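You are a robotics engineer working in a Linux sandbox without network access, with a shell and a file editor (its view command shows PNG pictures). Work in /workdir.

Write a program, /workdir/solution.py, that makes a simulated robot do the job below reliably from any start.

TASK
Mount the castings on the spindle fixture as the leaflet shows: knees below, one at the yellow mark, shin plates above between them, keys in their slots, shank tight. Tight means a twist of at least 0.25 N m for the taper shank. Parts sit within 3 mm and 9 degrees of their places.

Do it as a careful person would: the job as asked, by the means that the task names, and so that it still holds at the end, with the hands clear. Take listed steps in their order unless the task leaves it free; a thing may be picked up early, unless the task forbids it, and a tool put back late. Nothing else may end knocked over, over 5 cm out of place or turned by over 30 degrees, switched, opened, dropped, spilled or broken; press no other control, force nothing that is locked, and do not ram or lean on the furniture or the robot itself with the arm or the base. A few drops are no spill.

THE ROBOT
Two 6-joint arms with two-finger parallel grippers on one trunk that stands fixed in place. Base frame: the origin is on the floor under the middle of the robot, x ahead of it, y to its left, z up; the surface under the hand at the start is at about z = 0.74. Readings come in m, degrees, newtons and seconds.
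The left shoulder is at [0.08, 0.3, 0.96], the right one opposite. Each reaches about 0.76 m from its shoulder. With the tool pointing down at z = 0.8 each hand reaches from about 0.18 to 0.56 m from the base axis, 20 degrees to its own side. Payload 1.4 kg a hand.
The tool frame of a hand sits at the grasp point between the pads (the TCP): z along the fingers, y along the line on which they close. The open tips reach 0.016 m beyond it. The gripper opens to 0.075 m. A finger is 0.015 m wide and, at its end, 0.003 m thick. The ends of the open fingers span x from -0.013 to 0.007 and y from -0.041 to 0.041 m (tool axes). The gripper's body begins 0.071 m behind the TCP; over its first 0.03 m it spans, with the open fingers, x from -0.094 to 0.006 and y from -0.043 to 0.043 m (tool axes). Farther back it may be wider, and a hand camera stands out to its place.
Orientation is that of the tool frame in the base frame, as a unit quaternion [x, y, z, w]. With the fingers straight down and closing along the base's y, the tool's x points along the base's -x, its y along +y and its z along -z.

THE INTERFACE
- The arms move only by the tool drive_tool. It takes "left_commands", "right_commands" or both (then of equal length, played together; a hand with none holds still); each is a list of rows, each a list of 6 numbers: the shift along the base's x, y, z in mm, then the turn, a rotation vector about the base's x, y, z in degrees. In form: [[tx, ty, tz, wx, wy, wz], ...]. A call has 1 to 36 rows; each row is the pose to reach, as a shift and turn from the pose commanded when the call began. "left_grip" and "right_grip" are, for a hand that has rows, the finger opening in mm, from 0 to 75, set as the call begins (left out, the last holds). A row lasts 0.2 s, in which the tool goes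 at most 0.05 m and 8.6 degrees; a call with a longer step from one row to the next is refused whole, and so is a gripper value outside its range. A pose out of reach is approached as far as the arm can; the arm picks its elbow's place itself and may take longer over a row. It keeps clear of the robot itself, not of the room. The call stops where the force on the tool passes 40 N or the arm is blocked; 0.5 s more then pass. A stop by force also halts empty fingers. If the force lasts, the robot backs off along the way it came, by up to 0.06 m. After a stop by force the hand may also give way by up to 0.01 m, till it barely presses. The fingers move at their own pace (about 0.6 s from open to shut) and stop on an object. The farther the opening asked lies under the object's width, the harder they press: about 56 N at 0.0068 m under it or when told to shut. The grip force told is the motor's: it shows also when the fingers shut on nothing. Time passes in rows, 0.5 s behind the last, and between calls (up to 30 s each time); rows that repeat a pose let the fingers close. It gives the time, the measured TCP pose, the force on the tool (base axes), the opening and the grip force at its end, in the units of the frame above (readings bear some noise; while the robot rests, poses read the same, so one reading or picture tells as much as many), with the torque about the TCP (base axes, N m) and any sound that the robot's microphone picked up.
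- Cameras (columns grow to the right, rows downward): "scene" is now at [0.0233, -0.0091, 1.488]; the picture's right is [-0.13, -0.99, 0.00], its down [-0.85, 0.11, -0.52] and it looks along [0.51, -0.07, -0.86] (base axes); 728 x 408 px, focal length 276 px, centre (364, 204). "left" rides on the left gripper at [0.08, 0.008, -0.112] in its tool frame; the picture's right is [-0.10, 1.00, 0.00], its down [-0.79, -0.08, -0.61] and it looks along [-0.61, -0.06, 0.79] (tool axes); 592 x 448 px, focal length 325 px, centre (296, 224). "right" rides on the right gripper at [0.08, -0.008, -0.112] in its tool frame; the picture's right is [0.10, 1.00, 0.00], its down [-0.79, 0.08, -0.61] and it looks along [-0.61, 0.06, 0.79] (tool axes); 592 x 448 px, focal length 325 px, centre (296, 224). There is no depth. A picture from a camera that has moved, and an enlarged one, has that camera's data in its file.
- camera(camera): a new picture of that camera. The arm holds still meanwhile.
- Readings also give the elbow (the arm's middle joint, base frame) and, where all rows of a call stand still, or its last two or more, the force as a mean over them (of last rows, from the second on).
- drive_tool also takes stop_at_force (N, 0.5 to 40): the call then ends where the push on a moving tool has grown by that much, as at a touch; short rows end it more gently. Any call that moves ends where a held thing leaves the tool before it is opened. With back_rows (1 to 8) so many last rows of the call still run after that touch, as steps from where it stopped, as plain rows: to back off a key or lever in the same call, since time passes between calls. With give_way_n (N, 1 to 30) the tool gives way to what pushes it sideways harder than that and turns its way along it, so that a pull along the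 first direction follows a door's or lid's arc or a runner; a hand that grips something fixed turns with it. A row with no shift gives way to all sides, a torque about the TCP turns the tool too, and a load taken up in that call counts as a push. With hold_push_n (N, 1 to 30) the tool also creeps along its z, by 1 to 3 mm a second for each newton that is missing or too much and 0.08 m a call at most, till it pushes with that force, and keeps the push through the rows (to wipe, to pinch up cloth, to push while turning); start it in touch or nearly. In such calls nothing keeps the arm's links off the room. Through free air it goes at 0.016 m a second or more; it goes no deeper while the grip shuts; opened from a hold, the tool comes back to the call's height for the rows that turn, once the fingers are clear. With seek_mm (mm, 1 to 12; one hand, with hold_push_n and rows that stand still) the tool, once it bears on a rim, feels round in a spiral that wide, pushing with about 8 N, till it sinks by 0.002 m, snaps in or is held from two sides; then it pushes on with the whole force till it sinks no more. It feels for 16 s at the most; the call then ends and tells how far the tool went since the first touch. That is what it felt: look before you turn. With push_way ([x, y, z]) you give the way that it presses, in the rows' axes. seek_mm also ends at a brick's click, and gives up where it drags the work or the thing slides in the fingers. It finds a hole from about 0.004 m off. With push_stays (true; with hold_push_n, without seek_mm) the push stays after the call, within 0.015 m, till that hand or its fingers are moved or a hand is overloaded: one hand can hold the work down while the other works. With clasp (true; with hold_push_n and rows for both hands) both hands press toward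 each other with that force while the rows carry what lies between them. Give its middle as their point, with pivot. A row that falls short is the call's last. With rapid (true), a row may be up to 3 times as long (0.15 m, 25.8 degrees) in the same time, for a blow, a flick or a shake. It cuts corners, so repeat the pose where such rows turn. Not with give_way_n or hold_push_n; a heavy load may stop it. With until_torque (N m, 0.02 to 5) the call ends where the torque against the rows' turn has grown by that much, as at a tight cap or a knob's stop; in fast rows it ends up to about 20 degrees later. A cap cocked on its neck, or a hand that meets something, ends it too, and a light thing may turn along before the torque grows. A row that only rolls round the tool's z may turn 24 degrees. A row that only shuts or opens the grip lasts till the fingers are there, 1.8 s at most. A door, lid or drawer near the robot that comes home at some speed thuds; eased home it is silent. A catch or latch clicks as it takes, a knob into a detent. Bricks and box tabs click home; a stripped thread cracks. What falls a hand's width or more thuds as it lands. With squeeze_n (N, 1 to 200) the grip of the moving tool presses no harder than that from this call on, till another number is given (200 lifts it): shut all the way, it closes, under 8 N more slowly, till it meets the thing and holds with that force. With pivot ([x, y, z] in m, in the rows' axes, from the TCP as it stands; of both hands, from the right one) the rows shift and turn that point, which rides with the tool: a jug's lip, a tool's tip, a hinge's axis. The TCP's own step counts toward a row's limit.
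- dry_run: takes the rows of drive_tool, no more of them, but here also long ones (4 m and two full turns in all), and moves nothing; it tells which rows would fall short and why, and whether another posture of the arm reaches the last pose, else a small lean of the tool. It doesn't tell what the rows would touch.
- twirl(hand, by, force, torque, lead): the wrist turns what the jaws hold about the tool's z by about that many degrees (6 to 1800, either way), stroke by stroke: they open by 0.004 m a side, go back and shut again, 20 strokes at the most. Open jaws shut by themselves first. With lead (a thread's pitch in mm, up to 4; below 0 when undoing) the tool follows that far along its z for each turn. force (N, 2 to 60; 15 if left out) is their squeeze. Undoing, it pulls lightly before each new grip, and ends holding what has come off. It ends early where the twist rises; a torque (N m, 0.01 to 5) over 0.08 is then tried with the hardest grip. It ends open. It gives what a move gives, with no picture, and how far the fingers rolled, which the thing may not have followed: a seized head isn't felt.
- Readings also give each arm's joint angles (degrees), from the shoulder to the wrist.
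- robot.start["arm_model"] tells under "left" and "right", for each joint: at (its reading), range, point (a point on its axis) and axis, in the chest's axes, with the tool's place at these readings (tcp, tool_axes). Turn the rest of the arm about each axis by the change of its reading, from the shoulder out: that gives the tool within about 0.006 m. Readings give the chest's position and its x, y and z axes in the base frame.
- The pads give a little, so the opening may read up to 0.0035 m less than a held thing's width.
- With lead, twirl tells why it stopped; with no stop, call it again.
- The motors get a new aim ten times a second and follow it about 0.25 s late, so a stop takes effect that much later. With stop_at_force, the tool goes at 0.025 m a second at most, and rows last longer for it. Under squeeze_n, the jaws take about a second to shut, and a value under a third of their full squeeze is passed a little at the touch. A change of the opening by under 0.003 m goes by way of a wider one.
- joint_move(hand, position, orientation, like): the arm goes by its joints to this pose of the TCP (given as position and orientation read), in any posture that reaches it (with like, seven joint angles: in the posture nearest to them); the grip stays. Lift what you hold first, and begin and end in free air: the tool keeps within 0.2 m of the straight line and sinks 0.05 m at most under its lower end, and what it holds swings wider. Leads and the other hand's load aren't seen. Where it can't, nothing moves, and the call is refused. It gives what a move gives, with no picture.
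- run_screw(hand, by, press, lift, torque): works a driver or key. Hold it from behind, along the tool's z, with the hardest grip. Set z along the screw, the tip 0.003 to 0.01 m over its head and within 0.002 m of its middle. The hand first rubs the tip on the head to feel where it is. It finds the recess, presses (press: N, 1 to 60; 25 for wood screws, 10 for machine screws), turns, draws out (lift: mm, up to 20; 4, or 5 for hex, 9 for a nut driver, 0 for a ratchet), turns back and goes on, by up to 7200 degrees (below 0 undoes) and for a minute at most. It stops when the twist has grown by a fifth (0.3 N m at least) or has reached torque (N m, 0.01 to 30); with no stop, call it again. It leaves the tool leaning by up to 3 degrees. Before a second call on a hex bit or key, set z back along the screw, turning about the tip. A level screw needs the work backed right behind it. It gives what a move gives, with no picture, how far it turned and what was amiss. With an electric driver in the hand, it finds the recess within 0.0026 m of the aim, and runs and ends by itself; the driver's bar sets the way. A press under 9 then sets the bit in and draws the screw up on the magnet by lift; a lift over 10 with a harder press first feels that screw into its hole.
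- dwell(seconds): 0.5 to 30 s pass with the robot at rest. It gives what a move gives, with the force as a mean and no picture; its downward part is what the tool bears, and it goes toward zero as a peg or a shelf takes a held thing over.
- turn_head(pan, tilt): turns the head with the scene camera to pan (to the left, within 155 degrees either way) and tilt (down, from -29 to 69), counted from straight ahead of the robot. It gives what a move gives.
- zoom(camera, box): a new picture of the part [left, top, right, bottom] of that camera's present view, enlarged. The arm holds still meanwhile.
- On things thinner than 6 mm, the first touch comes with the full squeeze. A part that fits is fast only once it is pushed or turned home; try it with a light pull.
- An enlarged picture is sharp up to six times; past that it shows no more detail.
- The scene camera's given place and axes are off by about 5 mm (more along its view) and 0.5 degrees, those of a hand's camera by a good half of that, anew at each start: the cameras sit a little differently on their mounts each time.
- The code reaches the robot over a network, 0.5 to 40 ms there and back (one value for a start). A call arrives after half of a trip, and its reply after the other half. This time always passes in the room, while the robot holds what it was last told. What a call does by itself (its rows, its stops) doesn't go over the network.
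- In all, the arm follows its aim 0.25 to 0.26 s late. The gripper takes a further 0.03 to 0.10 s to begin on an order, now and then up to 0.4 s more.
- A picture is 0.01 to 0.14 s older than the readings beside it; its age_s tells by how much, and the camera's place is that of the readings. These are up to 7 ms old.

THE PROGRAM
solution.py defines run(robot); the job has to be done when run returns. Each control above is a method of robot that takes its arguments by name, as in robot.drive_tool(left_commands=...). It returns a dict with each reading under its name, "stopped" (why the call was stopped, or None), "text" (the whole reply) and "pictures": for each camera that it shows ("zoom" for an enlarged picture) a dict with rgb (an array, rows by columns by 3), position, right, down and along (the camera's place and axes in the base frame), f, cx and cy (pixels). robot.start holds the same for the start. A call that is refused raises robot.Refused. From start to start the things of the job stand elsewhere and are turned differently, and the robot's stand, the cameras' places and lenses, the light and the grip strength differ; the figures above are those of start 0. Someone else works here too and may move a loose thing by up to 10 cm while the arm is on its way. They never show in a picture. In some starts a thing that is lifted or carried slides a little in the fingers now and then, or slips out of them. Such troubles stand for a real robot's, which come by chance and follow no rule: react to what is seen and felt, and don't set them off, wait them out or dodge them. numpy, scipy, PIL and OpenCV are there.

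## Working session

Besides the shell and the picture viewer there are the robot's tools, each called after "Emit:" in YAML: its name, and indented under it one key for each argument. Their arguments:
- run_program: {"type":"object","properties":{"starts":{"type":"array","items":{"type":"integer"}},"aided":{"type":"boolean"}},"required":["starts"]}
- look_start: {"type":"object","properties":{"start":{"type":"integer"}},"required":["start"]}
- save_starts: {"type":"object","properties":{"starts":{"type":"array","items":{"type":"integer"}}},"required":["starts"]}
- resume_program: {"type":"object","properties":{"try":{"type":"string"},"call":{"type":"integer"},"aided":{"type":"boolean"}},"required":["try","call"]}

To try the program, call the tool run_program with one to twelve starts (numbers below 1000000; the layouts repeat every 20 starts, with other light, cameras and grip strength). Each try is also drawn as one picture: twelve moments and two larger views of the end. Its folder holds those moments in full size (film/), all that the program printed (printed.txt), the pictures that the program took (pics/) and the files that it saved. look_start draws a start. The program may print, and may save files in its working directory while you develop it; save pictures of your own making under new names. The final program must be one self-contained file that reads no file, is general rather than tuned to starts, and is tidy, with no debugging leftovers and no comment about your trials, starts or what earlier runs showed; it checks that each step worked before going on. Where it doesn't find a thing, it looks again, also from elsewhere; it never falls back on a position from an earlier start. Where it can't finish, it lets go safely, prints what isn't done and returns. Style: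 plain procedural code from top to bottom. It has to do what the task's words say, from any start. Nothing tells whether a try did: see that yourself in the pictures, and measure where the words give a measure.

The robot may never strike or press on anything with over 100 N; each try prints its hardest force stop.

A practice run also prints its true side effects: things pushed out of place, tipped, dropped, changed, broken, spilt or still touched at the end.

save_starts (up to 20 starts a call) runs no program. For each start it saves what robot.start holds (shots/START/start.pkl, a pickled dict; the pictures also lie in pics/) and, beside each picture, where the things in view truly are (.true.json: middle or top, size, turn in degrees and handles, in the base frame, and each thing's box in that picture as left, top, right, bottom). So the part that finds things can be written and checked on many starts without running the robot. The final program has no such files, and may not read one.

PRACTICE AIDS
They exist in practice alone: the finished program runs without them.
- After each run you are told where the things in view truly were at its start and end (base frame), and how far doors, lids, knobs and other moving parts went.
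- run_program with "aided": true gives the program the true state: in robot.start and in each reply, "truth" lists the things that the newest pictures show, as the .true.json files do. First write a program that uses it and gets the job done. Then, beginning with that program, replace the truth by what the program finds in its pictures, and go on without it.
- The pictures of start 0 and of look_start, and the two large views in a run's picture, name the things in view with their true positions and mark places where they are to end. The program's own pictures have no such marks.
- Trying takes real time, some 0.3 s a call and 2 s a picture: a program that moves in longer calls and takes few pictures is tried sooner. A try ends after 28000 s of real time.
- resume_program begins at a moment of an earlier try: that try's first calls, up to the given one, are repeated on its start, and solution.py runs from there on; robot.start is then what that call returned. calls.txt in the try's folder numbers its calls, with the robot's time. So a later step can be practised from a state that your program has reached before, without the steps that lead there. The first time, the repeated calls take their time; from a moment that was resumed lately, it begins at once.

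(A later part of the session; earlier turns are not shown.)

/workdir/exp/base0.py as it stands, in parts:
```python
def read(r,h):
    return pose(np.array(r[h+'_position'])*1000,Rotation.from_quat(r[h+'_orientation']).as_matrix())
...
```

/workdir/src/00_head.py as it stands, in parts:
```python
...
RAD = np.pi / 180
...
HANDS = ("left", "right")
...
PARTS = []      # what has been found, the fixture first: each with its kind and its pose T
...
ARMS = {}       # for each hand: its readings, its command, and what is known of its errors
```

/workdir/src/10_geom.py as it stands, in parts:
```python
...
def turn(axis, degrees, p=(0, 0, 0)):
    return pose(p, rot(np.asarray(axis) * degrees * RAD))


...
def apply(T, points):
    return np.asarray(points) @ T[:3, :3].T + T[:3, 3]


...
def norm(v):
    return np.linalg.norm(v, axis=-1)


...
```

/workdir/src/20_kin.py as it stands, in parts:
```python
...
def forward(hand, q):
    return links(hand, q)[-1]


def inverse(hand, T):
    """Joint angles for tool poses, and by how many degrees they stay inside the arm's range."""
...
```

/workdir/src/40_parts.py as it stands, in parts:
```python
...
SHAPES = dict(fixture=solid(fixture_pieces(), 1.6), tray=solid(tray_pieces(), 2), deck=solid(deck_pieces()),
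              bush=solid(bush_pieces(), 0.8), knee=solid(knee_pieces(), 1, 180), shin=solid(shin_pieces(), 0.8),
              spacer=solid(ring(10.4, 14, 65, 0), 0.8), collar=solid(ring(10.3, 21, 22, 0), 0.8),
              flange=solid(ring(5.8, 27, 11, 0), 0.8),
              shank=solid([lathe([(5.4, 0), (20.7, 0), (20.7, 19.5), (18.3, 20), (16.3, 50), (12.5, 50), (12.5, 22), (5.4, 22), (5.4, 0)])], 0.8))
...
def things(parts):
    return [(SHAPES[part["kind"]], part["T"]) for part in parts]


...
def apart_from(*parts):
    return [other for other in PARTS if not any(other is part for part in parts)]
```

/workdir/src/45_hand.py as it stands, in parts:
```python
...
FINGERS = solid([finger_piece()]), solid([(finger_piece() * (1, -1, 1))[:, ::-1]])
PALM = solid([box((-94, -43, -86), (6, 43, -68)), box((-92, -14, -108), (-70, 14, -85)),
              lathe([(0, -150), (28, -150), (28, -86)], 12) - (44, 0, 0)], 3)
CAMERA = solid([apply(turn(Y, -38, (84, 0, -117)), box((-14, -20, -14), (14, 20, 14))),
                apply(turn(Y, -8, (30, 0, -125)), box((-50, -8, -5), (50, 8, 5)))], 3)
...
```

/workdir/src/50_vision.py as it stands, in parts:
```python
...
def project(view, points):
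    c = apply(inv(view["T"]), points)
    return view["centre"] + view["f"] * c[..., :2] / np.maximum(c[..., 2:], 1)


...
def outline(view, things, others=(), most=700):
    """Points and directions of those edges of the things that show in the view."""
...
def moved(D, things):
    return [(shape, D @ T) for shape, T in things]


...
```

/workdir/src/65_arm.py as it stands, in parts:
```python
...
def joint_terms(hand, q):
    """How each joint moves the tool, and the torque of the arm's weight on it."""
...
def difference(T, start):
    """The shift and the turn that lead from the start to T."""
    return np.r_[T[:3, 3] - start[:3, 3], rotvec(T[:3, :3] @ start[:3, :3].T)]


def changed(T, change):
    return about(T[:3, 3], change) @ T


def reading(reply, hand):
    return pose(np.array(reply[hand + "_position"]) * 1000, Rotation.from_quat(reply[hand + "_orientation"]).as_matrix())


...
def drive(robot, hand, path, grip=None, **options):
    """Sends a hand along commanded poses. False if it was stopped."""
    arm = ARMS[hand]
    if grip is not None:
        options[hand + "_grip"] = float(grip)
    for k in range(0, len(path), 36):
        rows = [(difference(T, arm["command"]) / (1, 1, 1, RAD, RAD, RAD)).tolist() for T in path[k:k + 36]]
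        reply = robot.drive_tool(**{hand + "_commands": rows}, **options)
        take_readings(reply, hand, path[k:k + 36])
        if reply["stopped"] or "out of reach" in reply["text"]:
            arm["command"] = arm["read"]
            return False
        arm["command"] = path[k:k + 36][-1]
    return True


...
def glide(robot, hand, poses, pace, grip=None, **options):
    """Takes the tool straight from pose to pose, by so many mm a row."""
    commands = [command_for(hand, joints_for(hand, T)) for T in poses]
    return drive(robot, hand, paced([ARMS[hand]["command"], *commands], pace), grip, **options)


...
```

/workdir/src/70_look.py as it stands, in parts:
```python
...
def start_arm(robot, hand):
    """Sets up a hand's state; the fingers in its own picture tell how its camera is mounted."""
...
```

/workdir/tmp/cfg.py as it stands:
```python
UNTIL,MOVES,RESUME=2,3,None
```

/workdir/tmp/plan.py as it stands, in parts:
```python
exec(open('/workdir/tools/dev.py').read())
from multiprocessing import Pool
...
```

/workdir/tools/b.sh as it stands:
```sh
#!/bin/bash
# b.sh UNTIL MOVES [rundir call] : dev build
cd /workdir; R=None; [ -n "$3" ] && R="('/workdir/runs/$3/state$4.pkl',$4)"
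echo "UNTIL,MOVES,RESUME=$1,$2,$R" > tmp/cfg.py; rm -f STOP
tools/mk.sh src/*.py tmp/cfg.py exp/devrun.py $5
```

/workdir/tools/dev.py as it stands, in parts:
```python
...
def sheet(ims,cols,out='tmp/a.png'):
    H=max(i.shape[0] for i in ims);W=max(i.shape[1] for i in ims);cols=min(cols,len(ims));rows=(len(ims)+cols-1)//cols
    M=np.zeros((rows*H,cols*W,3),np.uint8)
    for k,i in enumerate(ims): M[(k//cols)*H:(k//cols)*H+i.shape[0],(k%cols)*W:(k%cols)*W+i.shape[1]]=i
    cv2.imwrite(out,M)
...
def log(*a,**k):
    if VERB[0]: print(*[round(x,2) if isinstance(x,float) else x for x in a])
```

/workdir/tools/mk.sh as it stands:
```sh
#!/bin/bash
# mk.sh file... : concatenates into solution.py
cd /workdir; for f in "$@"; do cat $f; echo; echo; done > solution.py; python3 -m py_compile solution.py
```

```bash
cd /workdir && cat > tools/cmds.py <<'EOF'
exec(open('/workdir/tools/dev.py').read())
def rawlog(d):
    f=open(f'runs/{d}/log.pkl','rb'); L=[]
    try:
        while 1: L.append(pickle.load(f))
    except Exception: pass
    return L
def cmds(d,h,C0=None):
    L=rawlog(d); C=reading(L[0][3],h) if C0 is None else C0; out=[]
    for n,name,kw,r,dt in L[1:]:
        if name=='drive_tool' and h+'_commands' in kw:
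            P=[changed(C,np.array(row)*(1,1,1,RAD,RAD,RAD)) for row in kw[h+'_commands']]
            st=bool(r['stopped']) or 'out of reach' in r['text']
            out.append(dict(n=n,path=np.array([C]+P),read=reading(r,h),stopped=st,r=r,kw=kw)); C=reading(r,h) if st else P[-1]
    return out
EOF
cat > tmp/t.py <<'EOF'
exec(open('/workdir/tools/cmds.py').read())
C=cmds('011_start17','right')
print(C[3]['r']['text']); print([c['r']['text'] for c in C if c['stopped']][0][-700:])
for c in C:
    q=inverse('right',c['path'])[0]/RAD; qr=inverse('right',c['read'])[0]/RAD
    if c['n']>57 and c['n']<104 or c['n']<36: print(c['n'],'S' if c['stopped'] else '',len(q)-1,'move',np.round(q[-1]-q[0],1),'lag',qr-q[-1],c['r']['right_contact_force'])
EOF
timeout 100 python3 tmp/t.py
```

```text
time_s: 43.1
left_position: [0.1716, 0.618, 0.9992]
left_orientation: [-0.557, 0.81, 0.108, 0.146]
left_contact_force: [-0.4, -0.5, -1.3]
left_moment: [0.03, -0.04, -0.02]
left_grip_width: 0.0751
left_grasp_force: 0.0
left_joint angles: [-70.3, 4.5, 0.0, 95.7, 58.9, 90.3, -1.3]
left_elbow: [0.0711, 0.3373, 1.2219]
right_position: [0.3311, -0.2281, 0.9621]
right_orientation: [-0.39, 0.858, 0.135, 0.307]
right_contact_force: [-2.0, 2.4, 0.5]
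right_moment: [-0.05, 0.12, -0.13]
right_grip_width: 0.0752
right_grasp_force: 0.0
right_joint angles: [4.9, -18.6, 0.0, 128.7, 39.1, 64.3, -36.8]
right_elbow: [-0.0061, -0.3052, 1.207]
right joints allow a turn about the tool's z of: [170.0, -80.0]
chest position: [-0.0, 0.0, 0.9601]
chest axes: [[1.0, 0.0, 0.0], [0.0, 1.0, 0.0], [0.0, 0.0, 1.0]]
head pan, tilt: [0.1, 58.1]
0.4126, -0.0984, 0.7933]
right_orientation: [-0.019, 0.93, 0.009, 0.368]
right_contact_force: [-0.9, -0.8, 0.4]
right_moment: [0.02, -0.39, -0.02]
right_grip_width: 0.0178
right_grasp_force: 50.0
right_joint angles: [36.1, 24.9, 0.0, 130.0, -13.0, 112.2, 26.0]
right_elbow: [0.1684, -0.2234, 1.1962]
right joints allow a turn about the tool's z of: [90.0, -150.0]
chest position: [-0.0001, 0.0, 0.9601]
chest axes: [[1.0, 0.0, 0.0001], [0.0, 1.0, 0.0], [-0.0001, 0.0, 1.0]]
head pan, tilt: [0.1, 58.1]
stops so far: 1, the hardest at 40 N
stopped in row 12 (right hand): the force on the tool passed its limit at 40 N (the readings are from after the stop); the commanded pose is now the measured one
3  15 move [-70.8 -21.6   0.8   0.5   0.2   1.2] lag [ 0.23  0.04  0.47 -0.04  0.06 -0.11] [-0.2, 3.6, -3.9]
17  21 move [ 80.6   9.6 -12.4  10.8 -22.5 -61.6] lag [ 0.14 -0.6   0.06  0.27  0.53  0.58] [-4.1, -0.8, -0.9]
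19  8 move [ 18.1 -18.5  22.2 -15.7  22.2  58.6] lag [-0.01  0.2  -0.06  0.01  0.2   0.01] [-0.6, -1.4, -1.9]
21  5 move [-22.8 -15.4  25.3 -16.6 -26.  -35. ] lag [ 0.15  0.09 -0.38  0.32  0.24  0.26] [-2.0, 2.4, 0.5]
23  18 move [-76.3  25.5 -36.3  22.4  26.5  35.8] lag [-0.28 -0.02  0.29 -0.53 -0.45 -0.67] [0.8, -1.3, 1.4]
25  22 move [ 56.6  32.5   6.4 -15.  -45.3 -95.4] lag [-0.13 -0.45  0.08 -0.2   0.31  0.47] [-4.9, 1.8, 1.2]
27  7 move [ 0.4  5.8  2.8 -8.5 -0.4 -0.6] lag [-0.12 -0.34 -0.59  0.73  0.6   0.09] [-0.7, -0.5, 2.2]
28  2 move [-0.1 -0.   0.5 -0.7 -0.3  0.3] lag [-0.31 -0.51 -0.4   0.41  0.11 -0.03] [0.9, -1.5, 2.6]
29  2 move [-0.   0.1 -0.1  0.2  0.4  0.2] lag [-0.29 -0.77 -0.09  0.   -0.15 -0.03] [-0.9, 0.2, 2.2]
30  1 move [0. 0. 0. 0. 0. 0.] lag [-0.26 -0.64 -0.15  0.07 -0.27  0.11] [-0.4, -0.4, 3.3]
31  7 move [ 0.  -6.3 -1.4  7.6 -0.   0.1] lag [-0.25  1.09  0.39 -0.45  0.36 -0.18] [1.1, 0.0, -3.1]
32  24 move [ 52.1 -33.9  11.  -19.5  69.9 123.2] lag [ 0.39 -1.36  1.26  3.44 -0.23  0.  ] [-7.9, -3.6, 2.6]
33  3 move [-0.  -0.   0.3 -3.3  0.9  0.2] lag [ 0.49 -1.1   0.62  7.04 -0.85 -0.13] [-10.6, -4.7, 2.5]
34  5 move [ 0.1 -0.1  0.6 -3.7  0.6  0.2] lag [-0.17  0.55  0.71  2.03 -1.01 -0.24] [2.1, 2.2, -0.4]
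58  36 move [ -0.1 -20.4 -13.4  33.7  -0.1  -0.3] lag [-0.25  0.83 -0.25  1.23 -1.08  0.03] [3.3, 2.9, -2.0]
59  9 move [-0.  -2.1 -5.4  7.5 -0.  -0.1] lag [-0.1   0.86  0.4   2.13 -1.11  0.05] [-0.3, 0.3, -3.2]
60  3 move [-1.9  1.4 -2.2  1.4 -4.5 -0.4] lag [-0.01  0.59  0.06  2.38 -0.68  0.05] [-2.5, -0.5, -2.6]
63  3 move [ 1.2 -0.9  3.7 -6.   3.7 -1.1] lag [ 0.02  0.97 -0.33  3.19 -0.84  0.27] [0.1, 0.6, -1.6]
64  3 move [ 0.1  0.   0.4 -0.8 -0.5 -0.2] lag [ 0.1   0.8  -0.34  3.16 -0.52  0.23] [2.4, 2.4, -2.1]
65  2 move [-0.2  0.1  0.  -0.  -0.5  0. ] lag [ 0.24  0.55 -0.12  2.84 -0.42  0.17] [4.5, 4.6, -0.6]
66  2 move [-0.2  0.2 -0.2  0.3 -0.2  0.1] lag [ 0.29  0.39  0.14  2.6  -0.11  0.21] [0.4, -0.2, -1.8]
67  5 move [-0.   0.7  1.8 -2.6  0.   0. ] lag [ 0.18  0.34  0.17  2.45 -0.41  0.12] [3.0, 4.2, -0.5]
68  16 move [  0.2  23.2  15.2 -38.4   0.2   0.2] lag [ 0.42 -0.28  0.09  3.01  0.07  0.36] [-2.1, -1.6, 1.0]
69  3 move [ 0.1 -0.8 -0.1  0.9  0.1  0. ] lag [ 0.31  0.41  0.2   2.23 -0.02  0.26] [2.4, 0.8, -3.6]
70  1 move [0. 0. 0. 0. 0. 0.] lag [0.3  0.44 0.09 0.93 0.05 0.21] [1.3, 1.5, -1.9]
71  6 move [-0.1 -7.7 -1.8  9.5 -0.  -0.1] lag [ 0.18 -0.07 -0.18  0.69 -0.02 -0.02] [-0.9, -1.4, -1.7]
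75  15 move [ -2.9  38.4 -73.2  54.    6.7  27. ] lag [ 0.37 -0.27 -1.58  1.85 -0.04  0.21] [-6.2, -4.2, 0.7]
77  8 move [-0.1  4.9  3.3 -5.3  0.5 -0.2] lag [ 0.18 -1.14  0.51  0.07 -0.22  0.41] [-0.8, -0.1, 0.7]
78  4 move [ 0.2  1.5 -1.4  0.9  0.  -0. ] lag [-0.07 -0.61 -0.02  0.52 -0.21  0.06] [-1.6, -0.8, 2.7]
79  3 move [ 0.3 -0.4  0.4 -0.3 -0.   0.3] lag [-0.08 -0.18 -0.85  1.1  -0.17 -0.05] [-2.5, -3.6, 0.6]
80  1 move [0. 0. 0. 0. 0. 0.] lag [-0.09 -0.29 -0.63  0.8  -0.15 -0.11] [-0.5, -0.1, 0.4]
81  7 move [ 0.  -4.  -2.9  6.8 -0.  -0. ] lag [-0.21  0.64 -0.32  0.57 -0.19 -0.09] [-8.3, -6.9, -0.2]
82  20 move [-19.1 -34.8  58.9 -41.1 -43.5 -65.6] lag [ 0.3  -0.41 -0.58  0.92  0.48  0.11] [-0.2, -0.4, 1.9]
83  3 move [-0.3  1.2  1.1 -2.4 -0.7  0.1] lag [ 0.34 -0.34 -0.51  0.83  0.31 -0.09] [-4.6, -0.2, 2.2]
86  4 move [ 0.1  0.8  1.3 -2.8  0.7  1.3] lag [ 0.16 -0.42 -0.91  1.49 -0.22 -0.31] [0.1, 1.5, 1.4]
87  2 move [ 0.  -0.   0.4 -0.5  0.7  0.4] lag [ 0.16 -0.39 -0.3   1.05 -0.14 -0.33] [2.3, 0.3, 1.1]
90  2 move [-0.   0.4 -1.   1.6 -0.4 -0.8] lag [ 0.25 -0.7   0.39  0.38  0.24  0.3 ] [-2.0, -1.5, -0.5]
91  3 move [ 0.   0.3 -1.1  0.9 -0.3 -0.5] lag [ 0.06 -0.65  0.14  0.54  0.22  0.33] [-5.6, -1.1, -0.8]
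92  2 move [ 0.  -0.   0.1 -0.1 -0.1 -0. ] lag [ 0.23 -0.66  0.08  0.58  0.38  0.44] [0.0, 0.5, 0.1]
93  5 move [ 0.1  1.6  0.6 -2.3  0.   0. ] lag [ 0.25 -1.26 -0.53  1.66  0.01  0.38] [0.1, 0.1, 5.8]
94  24 move [ 0.  0.  0. -0. -0.  0.] lag [ 0.23 -1.3  -0.49  1.43  0.24  0.29] [-1.3, -0.7, 3.4]
95  5 move [-0.  -1.8 -0.7  2.5  0.   0. ] lag [0.2  0.11 0.09 0.07 0.16 0.17] [0.0, 0.0, -0.9]
96  3 move [-0.1 -0.6  0.1  0.4  0.1  0.1] lag [0.27 0.03 0.09 0.58 0.1  0.03] [1.4, 0.1, -1.1]
99  2 move [-0.2  0.2 -0.3 -0.  -0.8 -1.5] lag [ 0.32 -0.15  0.08  0.68  0.47  0.39] [-0.9, -0.3, -0.9]
100  2 move [-0.1  0.2 -0.  -0.5 -0.2 -0.1] lag [ 0.19 -0.3  -0.05  0.98  0.23  0.14] [1.4, 0.3, -1.0]
101  2 move [ 0.1  0.2  0.1 -0.3  0.2  0.2] lag [ 0.43 -0.45 -0.14  1.14  0.16  0.06] [-5.0, -1.7, 1.9]
102  2 move [ 0.   0.2  0.1 -0.2  0.1  0.1] lag [ 0.22 -0.45 -0.38  1.07  0.05 -0.18] [-0.2, 0.1, 0.4]
103  5 move [-0.   1.6  0.6 -2.3  0.   0. ] lag [ 0.18 -1.1  -0.27  0.38 -0.07 -0.  ] [-0.3, -0.3, 3.6]
```

```bash
cd /workdir && cat > exp/e7.py <<'EOF'
def _run(robot):
    for h in HANDS: start_arm(robot,h)
    rng=np.random.default_rng(1)
    goal={'left':turn(Z,-20,(400,180,900))@turn(Y,140),'right':turn(Z,10,(600,-250,900))@turn(Y,130)}
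    for h in HANDS: glide(robot,h,[goal[h]],20)
    q0={h:inverse(h,ARMS[h]['command'])[0] for h in HANDS}; d={h:np.zeros(6) for h in HANDS}
    for k in range(110):
        kw={}
        for h in HANDS:
            if k%8!=7: d[h]=d[h]*0.9+rng.normal(size=6)*(0.5 if k<60 else 1.0)*RAD
            T=forward(h,q0[h]+d[h]); s=difference(T,ARMS[h]['command'])/(1,1,1,RAD,RAD,RAD); kw[h+'_commands']=[(s/2).tolist(),s.tolist()]; ARMS[h]['command']=T
        robot.drive_tool(**kw)
        if k%8>5: robot.camera(camera='right')
EOF
tools/b.sh 2 3 "" "" exp/e7.py
```

```text
(no output)
```

Emit:
run_program:
  starts: [17,4]
  aided: true

```text
start 17: the program ran to its end; ended at 107 s after 138 calls; force stops 0; side effects: none; picture: runs/012_start17/film.png
truly, at the start (base frame, m): star deck middle [0.466, -0.274, 0.752], turned 108.0 degrees; socket bush middle [0.331, 0.119, 0.757], turned -111.0 degrees; small knee casting middle [0.548, 0.263, 0.781], turned -97.0 degrees; socket bush middle [0.386, 0.132, 0.757], turned 103.0 degrees; small knee casting middle [0.551, 0.178, 0.781], turned -89.0 degrees; socket bush middle [0.552, -0.037, 0.757], turned -26.0 degrees; small knee casting middle [0.554, 0.093, 0.781], turned -81.0 degrees; star deck middle [0.53, -0.535, 0.752], turned 52.0 degrees; socket bush middle [0.356, 0.317, 0.757], turned -159.0 degrees; small shin plate middle [0.468, 0.26, 0.77], turned -97.0 degrees; socket bush middle [0.47, 0.017, 0.757], turned 77.0 degrees; small shin plate middle [0.471, 0.175, 0.77], turned -89.0 degrees; socket bush middle [0.303, 0.359, 0.757], turned -44.0 degrees; small shin plate middle [0.474, 0.09, 0.77], turned -81.0 degrees; spacer tube middle [0.314, -0.185, 0.772], turned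 127.0 degrees; collar middle [0.301, -0.307, 0.751], turned -14.0 degrees
truly, at the end (base frame, m): star deck middle [0.466, -0.274, 0.752], turned 108.0 degrees; socket bush middle [0.331, 0.119, 0.757], turned -111.0 degrees; small knee casting middle [0.548, 0.263, 0.781], turned -97.0 degrees; socket bush middle [0.386, 0.132, 0.757], turned 103.0 degrees; small knee casting middle [0.551, 0.178, 0.781], turned -89.0 degrees; socket bush middle [0.552, -0.037, 0.757], turned -26.0 degrees; small knee casting middle [0.554, 0.093, 0.781], turned -81.0 degrees; star deck middle [0.53, -0.535, 0.752], turned 52.0 degrees; socket bush middle [0.356, 0.317, 0.757], turned -159.0 degrees; small shin plate middle [0.468, 0.26, 0.77], turned -97.0 degrees; socket bush middle [0.47, 0.017, 0.757], turned 77.0 degrees; small shin plate middle [0.471, 0.175, 0.77], turned -89.0 degrees; socket bush middle [0.303, 0.359, 0.757], turned -44.0 degrees; small shin plate middle [0.474, 0.09, 0.77], turned -81.0 degrees; spacer tube middle [0.314, -0.185, 0.772], turned 127.0 degrees; collar middle [0.301, -0.307, 0.751], turned -14.0 degrees
stack 0

start 4: the program ran to its end; ended at 107 s after 138 calls; force stops 0; side effects: none; picture: runs/012_start4/film.png
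truly, at the start (base frame, m): star deck middle [0.561, -0.109, 0.752], turned 113.0 degrees; socket bush middle [0.338, 0.226, 0.757], turned 147.0 degrees; small knee casting middle [0.578, 0.501, 0.781], turned -103.0 degrees; socket bush middle [0.44, 0.251, 0.757], turned 64.0 degrees; socket bush middle [0.382, 0.057, 0.757], turned -53.0 degrees; small knee casting middle [0.566, 0.331, 0.781], turned -87.0 degrees; star deck middle [0.6, -0.381, 0.752], turned 38.0 degrees; socket bush middle [0.334, 0.357, 0.757], turned -37.0 degrees; small shin plate middle [0.498, 0.507, 0.77], turned -103.0 degrees; socket bush middle [0.315, 0.161, 0.757], turned -54.0 degrees; small shin plate middle [0.492, 0.422, 0.77], turned -95.0 degrees; socket bush middle [0.541, 0.249, 0.757], turned 48.0 degrees; small shin plate middle [0.486, 0.337, 0.77], turned -87.0 degrees; spacer tube middle [0.62, 0.184, 0.772], turned -144.0 degrees; collar middle [0.384, -0.208, 0.751], turned 81.0 degrees; rack flange middle [0.366, -0.318, 0.745], turned -103.0 degrees
truly, at the end (base frame, m): star deck middle [0.561, -0.109, 0.752], turned 113.0 degrees; socket bush middle [0.338, 0.226, 0.757], turned 147.0 degrees; small knee casting middle [0.578, 0.501, 0.781], turned -103.0 degrees; socket bush middle [0.44, 0.251, 0.757], turned 64.0 degrees; socket bush middle [0.382, 0.057, 0.757], turned -53.0 degrees; small knee casting middle [0.566, 0.331, 0.781], turned -87.0 degrees; star deck middle [0.6, -0.381, 0.752], turned 38.0 degrees; socket bush middle [0.334, 0.357, 0.757], turned -37.0 degrees; small shin plate middle [0.498, 0.507, 0.77], turned -103.0 degrees; socket bush middle [0.315, 0.161, 0.757], turned -54.0 degrees; small shin plate middle [0.492, 0.422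, 0.77], turned -95.0 degrees; socket bush middle [0.541, 0.249, 0.757], turned 48.0 degrees; small shin plate middle [0.486, 0.337, 0.77], turned -87.0 degrees; spacer tube middle [0.62, 0.184, 0.772], turned -144.0 degrees; collar middle [0.384, -0.208, 0.751], turned 81.0 degrees; rack flange middle [0.366, -0.318, 0.745], turned -103.0 degrees
stack 0
```

```bash
cd /workdir && cat > tmp/t.py <<'EOF'
exec(open('/workdir/tools/cmds.py').read())
from scipy.optimize import least_squares
im=np.full((4*200,6*200,3),255,'u1'); row=0
for d in ('012_start17','012_start4'):
  for h in HANDS:
    C=cmds(d,h); qc=np.array([inverse(h,c['path'][-1])[0] for c in C])/RAD; qr=np.array([inverse(h,c['read'])[0] for c in C])/RAD
    qj=np.array([np.delete(c['r'][h+'_joint angles'],2) for c in C])
    print(d,h,'ik-joint',(qr-qj).mean(0),(qr-qj).std(0))
    out=[]
    for j in range(6):
        x=qc[1:,j]-qr[:-1,j]; y=qr[1:,j]-qr[:-1,j]
        f=lambda p: np.sign(x-p[0])*np.maximum(abs(x-p[0])-p[1],0)*(p[3]-p[2])+p[2]*(x-p[0])-y
        r=least_squares(f,[0,.3,.1,1]); out.append([*r.x,r.fun.std()])
        cv2.line(im,(j*200,row*200+100),(j*200+195,row*200+100),(200,200,200)); cv2.line(im,(j*200+100,row*200),(j*200+100,row*200+195),(200,200,200))
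        for a,b in zip(x,x-y): 
            if abs(a)<2.4: cv2.circle(im,(int(j*200+100+40*a),int(row*200+100-80*b)),1,(0,0,0),-1)
    print(np.array(out).T); row+=1
    P=np.array([c['read'][:3,3] for c in C]); print('still',norm(np.diff(P,axis=0))[7::8])
cv2.imwrite('tmp/a.png',im)
EOF
rm -f tmp/a.png; timeout 100 python3 tmp/t.py
```

```text
012_start17 left ik-joint [-0.   -0.01  0.   -0.01 -0.01 -0.  ] [0.05 0.05 0.06 0.08 0.07 0.06]
[[ 0.02 -0.   -0.09  0.09  0.05 -0.02]
 [ 0.38  0.3   0.83  0.23  0.22  0.29]
 [ 0.56  0.17  0.61  0.52  0.35  0.35]
 [ 1.08  0.97  1.14  0.83  0.9   0.93]
 [ 0.13  0.14  0.15  0.2   0.16  0.12]]
still [0.28 0.1  0.14 0.1  1.45 0.32 0.1  0.24 0.37 0.41 0.83 0.37 0.  ]
012_start17 right ik-joint [-0.   -0.   -0.01  0.01 -0.   -0.  ] [0.03 0.04 0.08 0.1  0.07 0.05]
[[ 0.01 -0.12 -0.14  0.12 -0.01 -0.01]
 [ 0.31  0.66  0.59  0.37  0.41  0.35]
 [ 0.49  0.17  0.56  0.45  0.47  0.46]
 [ 0.93  1.24  0.96  0.95  1.01  0.92]
 [ 0.11  0.11  0.24  0.24  0.16  0.13]]
still [0.3  1.27 0.41 0.33 0.17 0.1  0.45 0.3  0.24 0.14 1.44 1.89 0.28]
012_start4 left ik-joint [ 0.01 -0.    0.   -0.01  0.01  0.  ] [0.04 0.05 0.07 0.09 0.06 0.05]
[[-0.05  0.09 -0.15  0.05 -0.07 -0.05]
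 [ 0.31  0.38  0.39  0.41  0.18  0.42]
 [ 0.54  0.19  0.27  0.49  0.55  0.53]
 [ 0.92  1.01  1.1   0.91  0.86  0.97]
 [ 0.12  0.11  0.16  0.2   0.16  0.13]]
still [0.14 0.1  0.75 1.25 0.   0.1  0.   0.1  1.17 0.14 0.14 0.14 0.14]
012_start4 right ik-joint [ 0.   -0.   -0.   -0.    0.01  0.  ] [0.04 0.04 0.07 0.09 0.07 0.05]
[[-0.02 -0.04 -0.25  0.27 -0.05  0.03]
 [ 0.45  0.42  0.51  0.24  0.25  0.04]
 [ 0.63  0.08  0.55  0.52  0.45 -0.92]
 [ 1.02  0.94  1.    0.93  0.87  0.9 ]
 [ 0.09  0.1   0.19  0.21  0.16  0.1 ]]
still [0.22 0.36 0.2  1.57 0.36 0.97 0.24 0.93 0.41 1.59 1.12 1.77 0.55]
```

View /workdir/tmp/a.png

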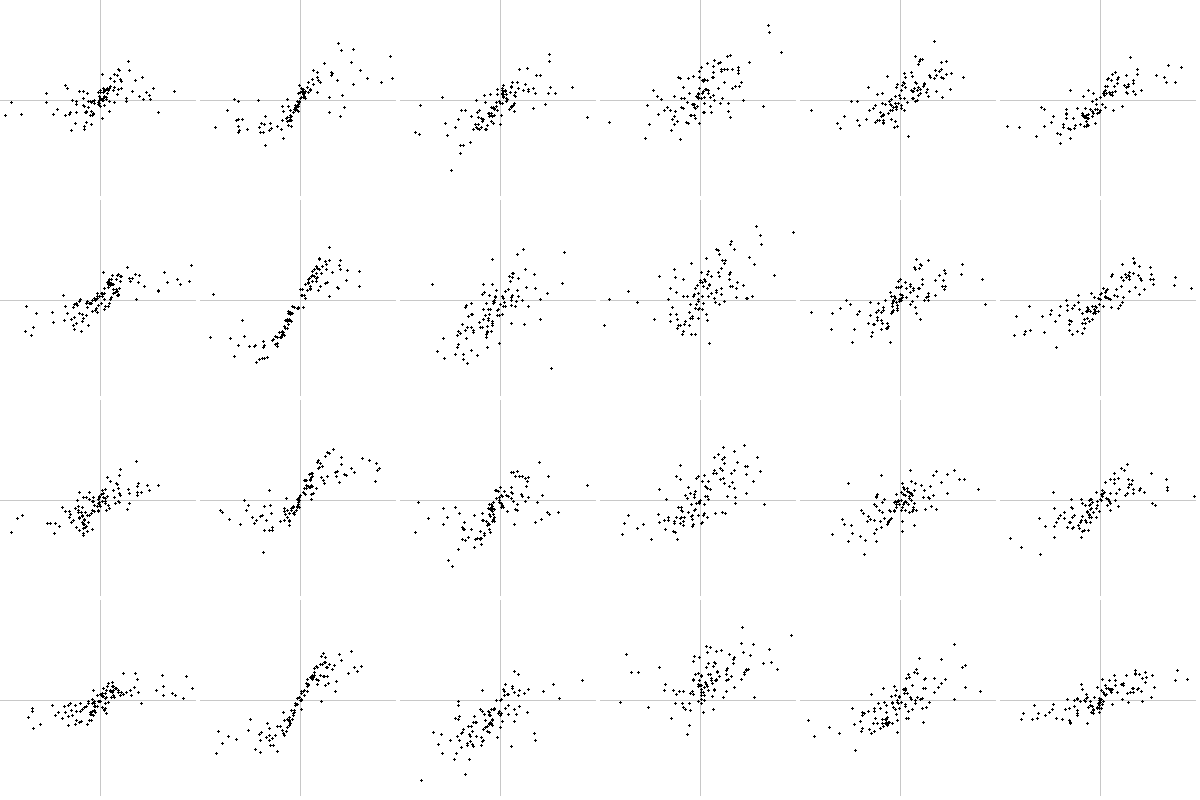

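```bash
cd /workdir && cat > tmp/t.py <<'EOF'
exec(open('/workdir/tools/cmds.py').read())
from scipy.optimize import least_squares
for d in ('012_start17','012_start4'):
  for h in HANDS:
    C=cmds(d,h); qc=np.array([inverse(h,c['path'][-1])[0] for c in C])/RAD; qr=np.array([inverse(h,c['read'])[0] for c in C])/RAD
    J=joint_terms(h,qr[0]*RAD)[0][:3]*RAD
    x=qc[1:]-qr[:-1]; lag=(qc-qr)[1:]; u=np.diff(qc,axis=0); prev=(qc-qr)[:-1]
    print(d,h,'torque',joint_terms(h,qr[0]*RAD)[1],'raw',(lag@J.T).std(0))
    for name,F in (('tanh',np.tanh(x/.6)),('x,prev',np.c_[np.tanh(x/.6),prev]),('all',np.c_[np.tanh(x/.6),prev,u])):
        F=np.c_[F,np.ones(len(F))]; A=np.linalg.lstsq(F,lag,rcond=None)[0]; r=(lag-F@A)*np.sqrt(len(F)/(len(F)-F.shape[1]))
        print('  ',name,r.std(0),(r@J.T).std(0))
        if name=='x,prev' and d[-1]=='4': print(A.T)
EOF
timeout 100 python3 tmp/t.py
```

```text
012_start17 left torque [ 0.    5.37  5.56  0.98  0.01 -0.  ] raw [1.2  1.06 1.62]
   tanh [0.14 0.15 0.16 0.21 0.16 0.12] [0.71 0.63 0.8 ]
   x,prev [0.14 0.15 0.16 0.21 0.16 0.12] [0.71 0.62 0.78]
   all [0.13 0.15 0.16 0.2  0.17 0.12] [0.71 0.56 0.77]
012_start17 right torque [ 0.   10.15  5.9   1.17  0.02  0.  ] raw [1.28 1.89 3.54]
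   tanh [0.11 0.13 0.24 0.24 0.16 0.13] [0.82 0.89 1.36]
   x,prev [0.1  0.13 0.22 0.23 0.16 0.13] [0.77 0.84 1.37]
   all [0.1  0.12 0.22 0.22 0.15 0.13] [0.76 0.86 1.31]
012_start4 left torque [ 0.    5.41  5.57  0.97  0.01 -0.  ] raw [1.21 1.08 1.77]
   tanh [0.12 0.12 0.18 0.2  0.17 0.14] [0.64 0.56 0.78]
   x,prev [0.12 0.12 0.18 0.2  0.17 0.14] [0.65 0.53 0.78]
[[ 0.23  0.   -0.01 -0.    0.02 -0.05  0.24 -0.04  0.04 -0.02 -0.08  0.05 -0.03]
 [ 0.04  0.36  0.05  0.03  0.01 -0.03 -0.02  0.08 -0.05 -0.09 -0.04 -0.01  0.05]
 [-0.01 -0.07  0.25 -0.05  0.05  0.03 -0.08  0.06  0.06  0.09  0.04 -0.08 -0.11]
 [ 0.02  0.09  0.05  0.3  -0.07 -0.05  0.11 -0.07  0.02 -0.03  0.01  0.1   0.04]
 [-0.    0.   -0.01 -0.01  0.2  -0.02  0.23 -0.01 -0.03  0.03 -0.    0.01 -0.05]
 [-0.02 -0.   -0.01 -0.01  0.01  0.24  0.14  0.    0.04 -0.01 -0.09  0.1  -0.03]]
   all [0.12 0.12 0.17 0.2  0.16 0.12] [0.63 0.51 0.69]
012_start4 right torque [ 0.   10.16  5.89  1.17  0.02 -0.  ] raw [1.2  1.54 3.47]
   tanh [0.1  0.11 0.2  0.22 0.17 0.11] [0.63 0.82 1.02]
   x,prev [0.1  0.1  0.2  0.23 0.17 0.11] [0.6  0.8  1.02]
[[ 0.17 -0.    0.02 -0.01 -0.01  0.    0.12 -0.02 -0.06  0.03 -0.02  0.09 -0.03]
 [-0.01  0.5   0.01  0.    0.02 -0.02 -0.04 -0.02 -0.16 -0.09 -0.05  0.08 -0.03]
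 [ 0.03  0.05  0.25  0.01 -0.01 -0.02  0.01 -0.03  0.25  0.01 -0.03  0.03 -0.13]
 [-0.02 -0.04  0.03  0.21  0.03  0.02  0.03 -0.05 -0.07  0.02  0.07 -0.02  0.21]
 [-0.04  0.01  0.01 -0.05  0.25 -0.   -0.03 -0.08 -0.05  0.08  0.11  0.05 -0.06]
 [-0.01 -0.    0.02  0.03  0.01  0.17  0.11  0.05  0.05 -0.02 -0.03  0.11  0.04]]
   all [0.09 0.1  0.19 0.21 0.16 0.11] [0.6  0.76 0.99]
```

```bash
cd /workdir && cat > tmp/t.py <<'EOF'
exec(open('/workdir/tools/cmds.py').read())
for d,h in (('012_start17','left'),('012_start17','right'),('012_start4','right'),('011_start17','right')):
    C=[c for c in cmds(d,h) if not c['stopped']]; qc=np.array([inverse(h,c['path'][-1])[0] for c in C]); qr=np.array([inverse(h,c['read'])[0] for c in C])
    tau=np.array([joint_terms(h,q)[0].T@np.r_[np.array(c['r'][h+'_contact_force'])/1000,c['r'][h+'_moment']] for q,c in zip(qr,C)])
    lag=qr-qc
    P=np.array([np.polyfit(tau[:,j],lag[:,j],1) for j in range(6)])
    print(d,h,'K',1/P[:,0],'bias',P[:,1]/RAD,'res',(lag-tau*P[:,0]-P[:,1]).std(0)/RAD,'sd tau',tau.std(0))
for c,t,l,q in zip(C,tau,lag,qr):
    if 27<c['n']<48 or 62<c['n']<72: print(c['n'],t,l/RAD,np.round(q/RAD))
EOF
timeout 100 python3 tmp/t.py
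```

```text
012_start17 left K [ -1551.22    523.45    915.8  -28163.66    243.22    176.24] bias [-0.02  0.03  0.08 -0.08 -0.06  0.04] res [0.17 0.25 0.23 0.26 0.23 0.23] sd tau [0.25 0.43 1.05 0.62 0.11 0.07]
012_start17 right K [  306.72   192.81   623.65 -2597.39 -1065.49    35.9 ] bias [-0.03  0.01  0.12 -0.1   0.01  0.02] res [0.19 0.33 0.3  0.31 0.24 0.22] sd tau [0.35 0.64 1.08 0.64 0.11 0.07]
012_start4 right K [ 309.15  245.19 1065.23 7866.18  353.57   43.42] bias [ 0.02 -0.03  0.25 -0.26  0.06 -0.04] res [0.14 0.32 0.25 0.26 0.24 0.16] sd tau [0.29 0.57 1.21 0.74 0.09 0.05]
011_start17 right K [948.6   91.93 600.7  181.64  61.36 119.42] bias [ 0.11 -0.23 -0.06  1.09 -0.04  0.07] res [0.19 0.5  0.47 1.14 0.38 0.21] sd tau [0.37 0.85 0.94 0.62 0.18 0.11]
28 [-0.51 -1.16 -0.91 -0.22 -0.02 -0.07] [-0.31 -0.51 -0.4   0.41  0.11 -0.03] [-15.  45. 102.  38.  45. -97.]
29 [ 0.07 -0.53  0.05  0.3  -0.18  0.09] [-0.29 -0.77 -0.09  0.   -0.15 -0.03] [-15.  44. 102.  37.  45. -97.]
30 [-0.16 -0.99 -0.33  0.23 -0.23  0.1 ] [-0.26 -0.64 -0.15  0.07 -0.27  0.11] [-15.  45. 102.  37.  45. -97.]
31 [-0.01  0.9   0.15 -0.3   0.2  -0.04] [-0.25  1.09  0.39 -0.45  0.36 -0.18] [-15.  40. 101.  44.  45. -97.]
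32 [ 0.24 -1.05  1.22  1.37  0.08 -0.  ] [ 0.39 -1.36  1.26  3.44 -0.23  0.  ] [ 38.   4. 113.  29. 115.  26.]
33 [ 0.42 -0.93  2.08  2.05  0.01 -0.07] [ 0.49 -1.1   0.62  7.04 -0.85 -0.13] [ 38.   4. 113.  29. 115.  26.]
34 [ 0.3   0.27 -0.52 -0.42 -0.19  0.09] [-0.17  0.55  0.71  2.03 -1.01 -0.24] [ 37.   6. 114.  20. 115.  27.]
37 [ 0.2  -0.46 -0.62 -0.15 -0.12 -0.07] [ 0.24  0.51  0.19  2.24 -0.68 -0.08] [ 37.   6. 114.  19. 116.  27.]
38 [ 0.39  1.09  0.27 -0.29 -0.33  0.2 ] [ 0.21  0.7   1.1   1.41 -0.54 -0.02] [ 37.   5. 114.  22. 115.  26.]
41 [ 0.24  1.2   1.09  0.34 -0.24  0.06] [ 0.26  0.82  0.77  1.66 -0.38 -0.14] [ 37.   6. 114.  22. 115.  26.]
42 [ 0.62  0.74 -0.91 -0.92 -0.44  0.13] [ 0.28  0.88  1.12  1.21 -0.43  0.02] [ 37.   5. 114.  23. 115.  26.]
43 [ 0.1   0.76  0.94  0.47 -0.11  0.02] [ 0.21  1.    1.18  1.07 -0.28  0.14] [ 37.   5. 113.  23. 115.  26.]
44 [ 0.19  1.27  1.37  0.57 -0.2  -0.01] [ 0.1   0.94  0.56  1.96 -0.46  0.25] [ 37.   5. 113.  24. 115.  26.]
45 [ 0.26  0.73  0.72  0.35 -0.21  0.01] [ 0.01  0.7  -0.17  2.56 -0.54  0.24] [ 36.   6. 114.  22. 115.  26.]
46 [ 0.34  0.82  0.52  0.13 -0.25  0.04] [ 0.17  1.22  0.12  2.35 -0.63  0.47] [ 37.   6. 114.  21. 115.  26.]
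47 [ 0.04 -1.16  0.45  0.27  0.41 -0.13] [ 0.37 -0.5   0.44  1.44 -0.26 -0.19] [ 37.  25. 132. -17. 115.  26.]
63 [ 0.24  0.74  0.59  0.23 -0.26 -0.01] [ 0.02  0.97 -0.33  3.19 -0.84  0.27] [ 38.   4. 116.  20. 118.  26.]
64 [ 0.37  0.86 -0.07 -0.34 -0.34  0.11] [ 0.1   0.8  -0.34  3.16 -0.52  0.23] [ 38.   4. 116.  19. 117.  25.]
65 [ 0.66  0.32 -1.37 -1.06 -0.48  0.26] [ 0.24  0.55 -0.12  2.84 -0.42  0.17] [ 38.   4. 116.  19. 117.  25.]
66 [-0.16  0.79  0.7   0.28 -0.02 -0.04] [ 0.29  0.39  0.14  2.6  -0.11  0.21] [ 38.   4. 116.  19. 117.  25.]
67 [ 0.85  0.26 -1.05 -0.76 -0.42  0.13] [ 0.18  0.34  0.17  2.45 -0.41  0.12] [ 38.   5. 118.  16. 117.  25.]
68 [-0.13  0.15  0.89  0.47  0.09 -0.07] [ 0.42 -0.28  0.09  3.01  0.07  0.36] [ 38.  27. 133. -22. 118.  26.]
69 [-0.25  1.05  0.05  0.06 -0.12  0.06] [ 0.31  0.41  0.2   2.23 -0.02  0.26] [ 38.  27. 133. -22. 118.  26.]
70 [ 0.26  0.46 -0.23 -0.08 -0.25  0.07] [0.3  0.44 0.09 0.93 0.05 0.21] [ 38.  27. 133. -23. 118.  26.]
71 [-0.32  0.8   1.05  0.46  0.07 -0.02] [ 0.18 -0.07 -0.18  0.69 -0.02 -0.02] [ 38.  19. 131. -14. 117.  25.]
```

```bash
cd /workdir && cat >> tools/dev.py <<'EOF'
def loadv(d,n):
    d=glob.glob(f'runs/{d}*')[0]; o=pickle.load(open(f'{d}/v{n}.pkl','rb'))
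    for v in o['views']: v['rgb']=cv2.imdecode(v['rgb'],1); v['hands']=[((*FINGERS,PALM,CAMERA)[k],T) for k,T in v['hands']]
    PARTS[:]=o['parts']; o['part']=PARTS[o['part'][0]] if o['part'] else None
    return o
EOF
cat > tools/v.py <<'EOF'
# v.py run n[,n..] [crop] [size]: overlays (green = measured part, red = before, cyan = others)
exec(open('/workdir/tools/dev.py').read())
crop=float(sys.argv[3]) if len(sys.argv)>3 else 0; size=int(sys.argv[4]) if len(sys.argv)>4 else 400; ims=[]
if os.path.exists('tmp/a.png'): os.remove('tmp/a.png')
for n in sys.argv[2].split(','):
    o=loadv(sys.argv[1],n); p=o['part']
    for v in o['views']:
        im=v['rgb'][:,:,::-1].copy(); M=np.array([[1.,0,0],[0,1,0]])
        if crop and p:
            q=project(v,apply(p['T'],SHAPES[p['kind']]['corners'])); c=(q.min(0)+q.max(0))/2; s=size/crop/(q.max(0)-q.min(0)).max(); M=np.array([[s,0,size/2-s*c[0]],[0,s,size/2-s*c[1]]])
            im=cv2.warpAffine(im,M,(size,size),flags=cv2.INTER_CUBIC)
        rest=things(apart_from(p)); me=moved(o['D'],things([p])) if p else []
        for th,ot,col in ((rest,me+v['hands'],(255,255,0)),(v['hands'],rest+me,(255,0,255)),(me,rest+v['hands'],(0,255,0))):
            if th and len(sys.argv)<6:
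                for u,w in (project(v,outline(v,th,ot,6000)[0])@M[:,:2].T+M[:,2]).round().astype(int):
                    if 0<=w<im.shape[0] and 0<=u<im.shape[1]: im[w,u]=col
        cv2.putText(im,n,(3,14),0,0.5,(0,255,255),1); ims.append(im)
sheet(ims,4 if crop else 2)
EOF
timeout 60 python3 tools/v.py 011 7,11
```

```text
(no output)
```

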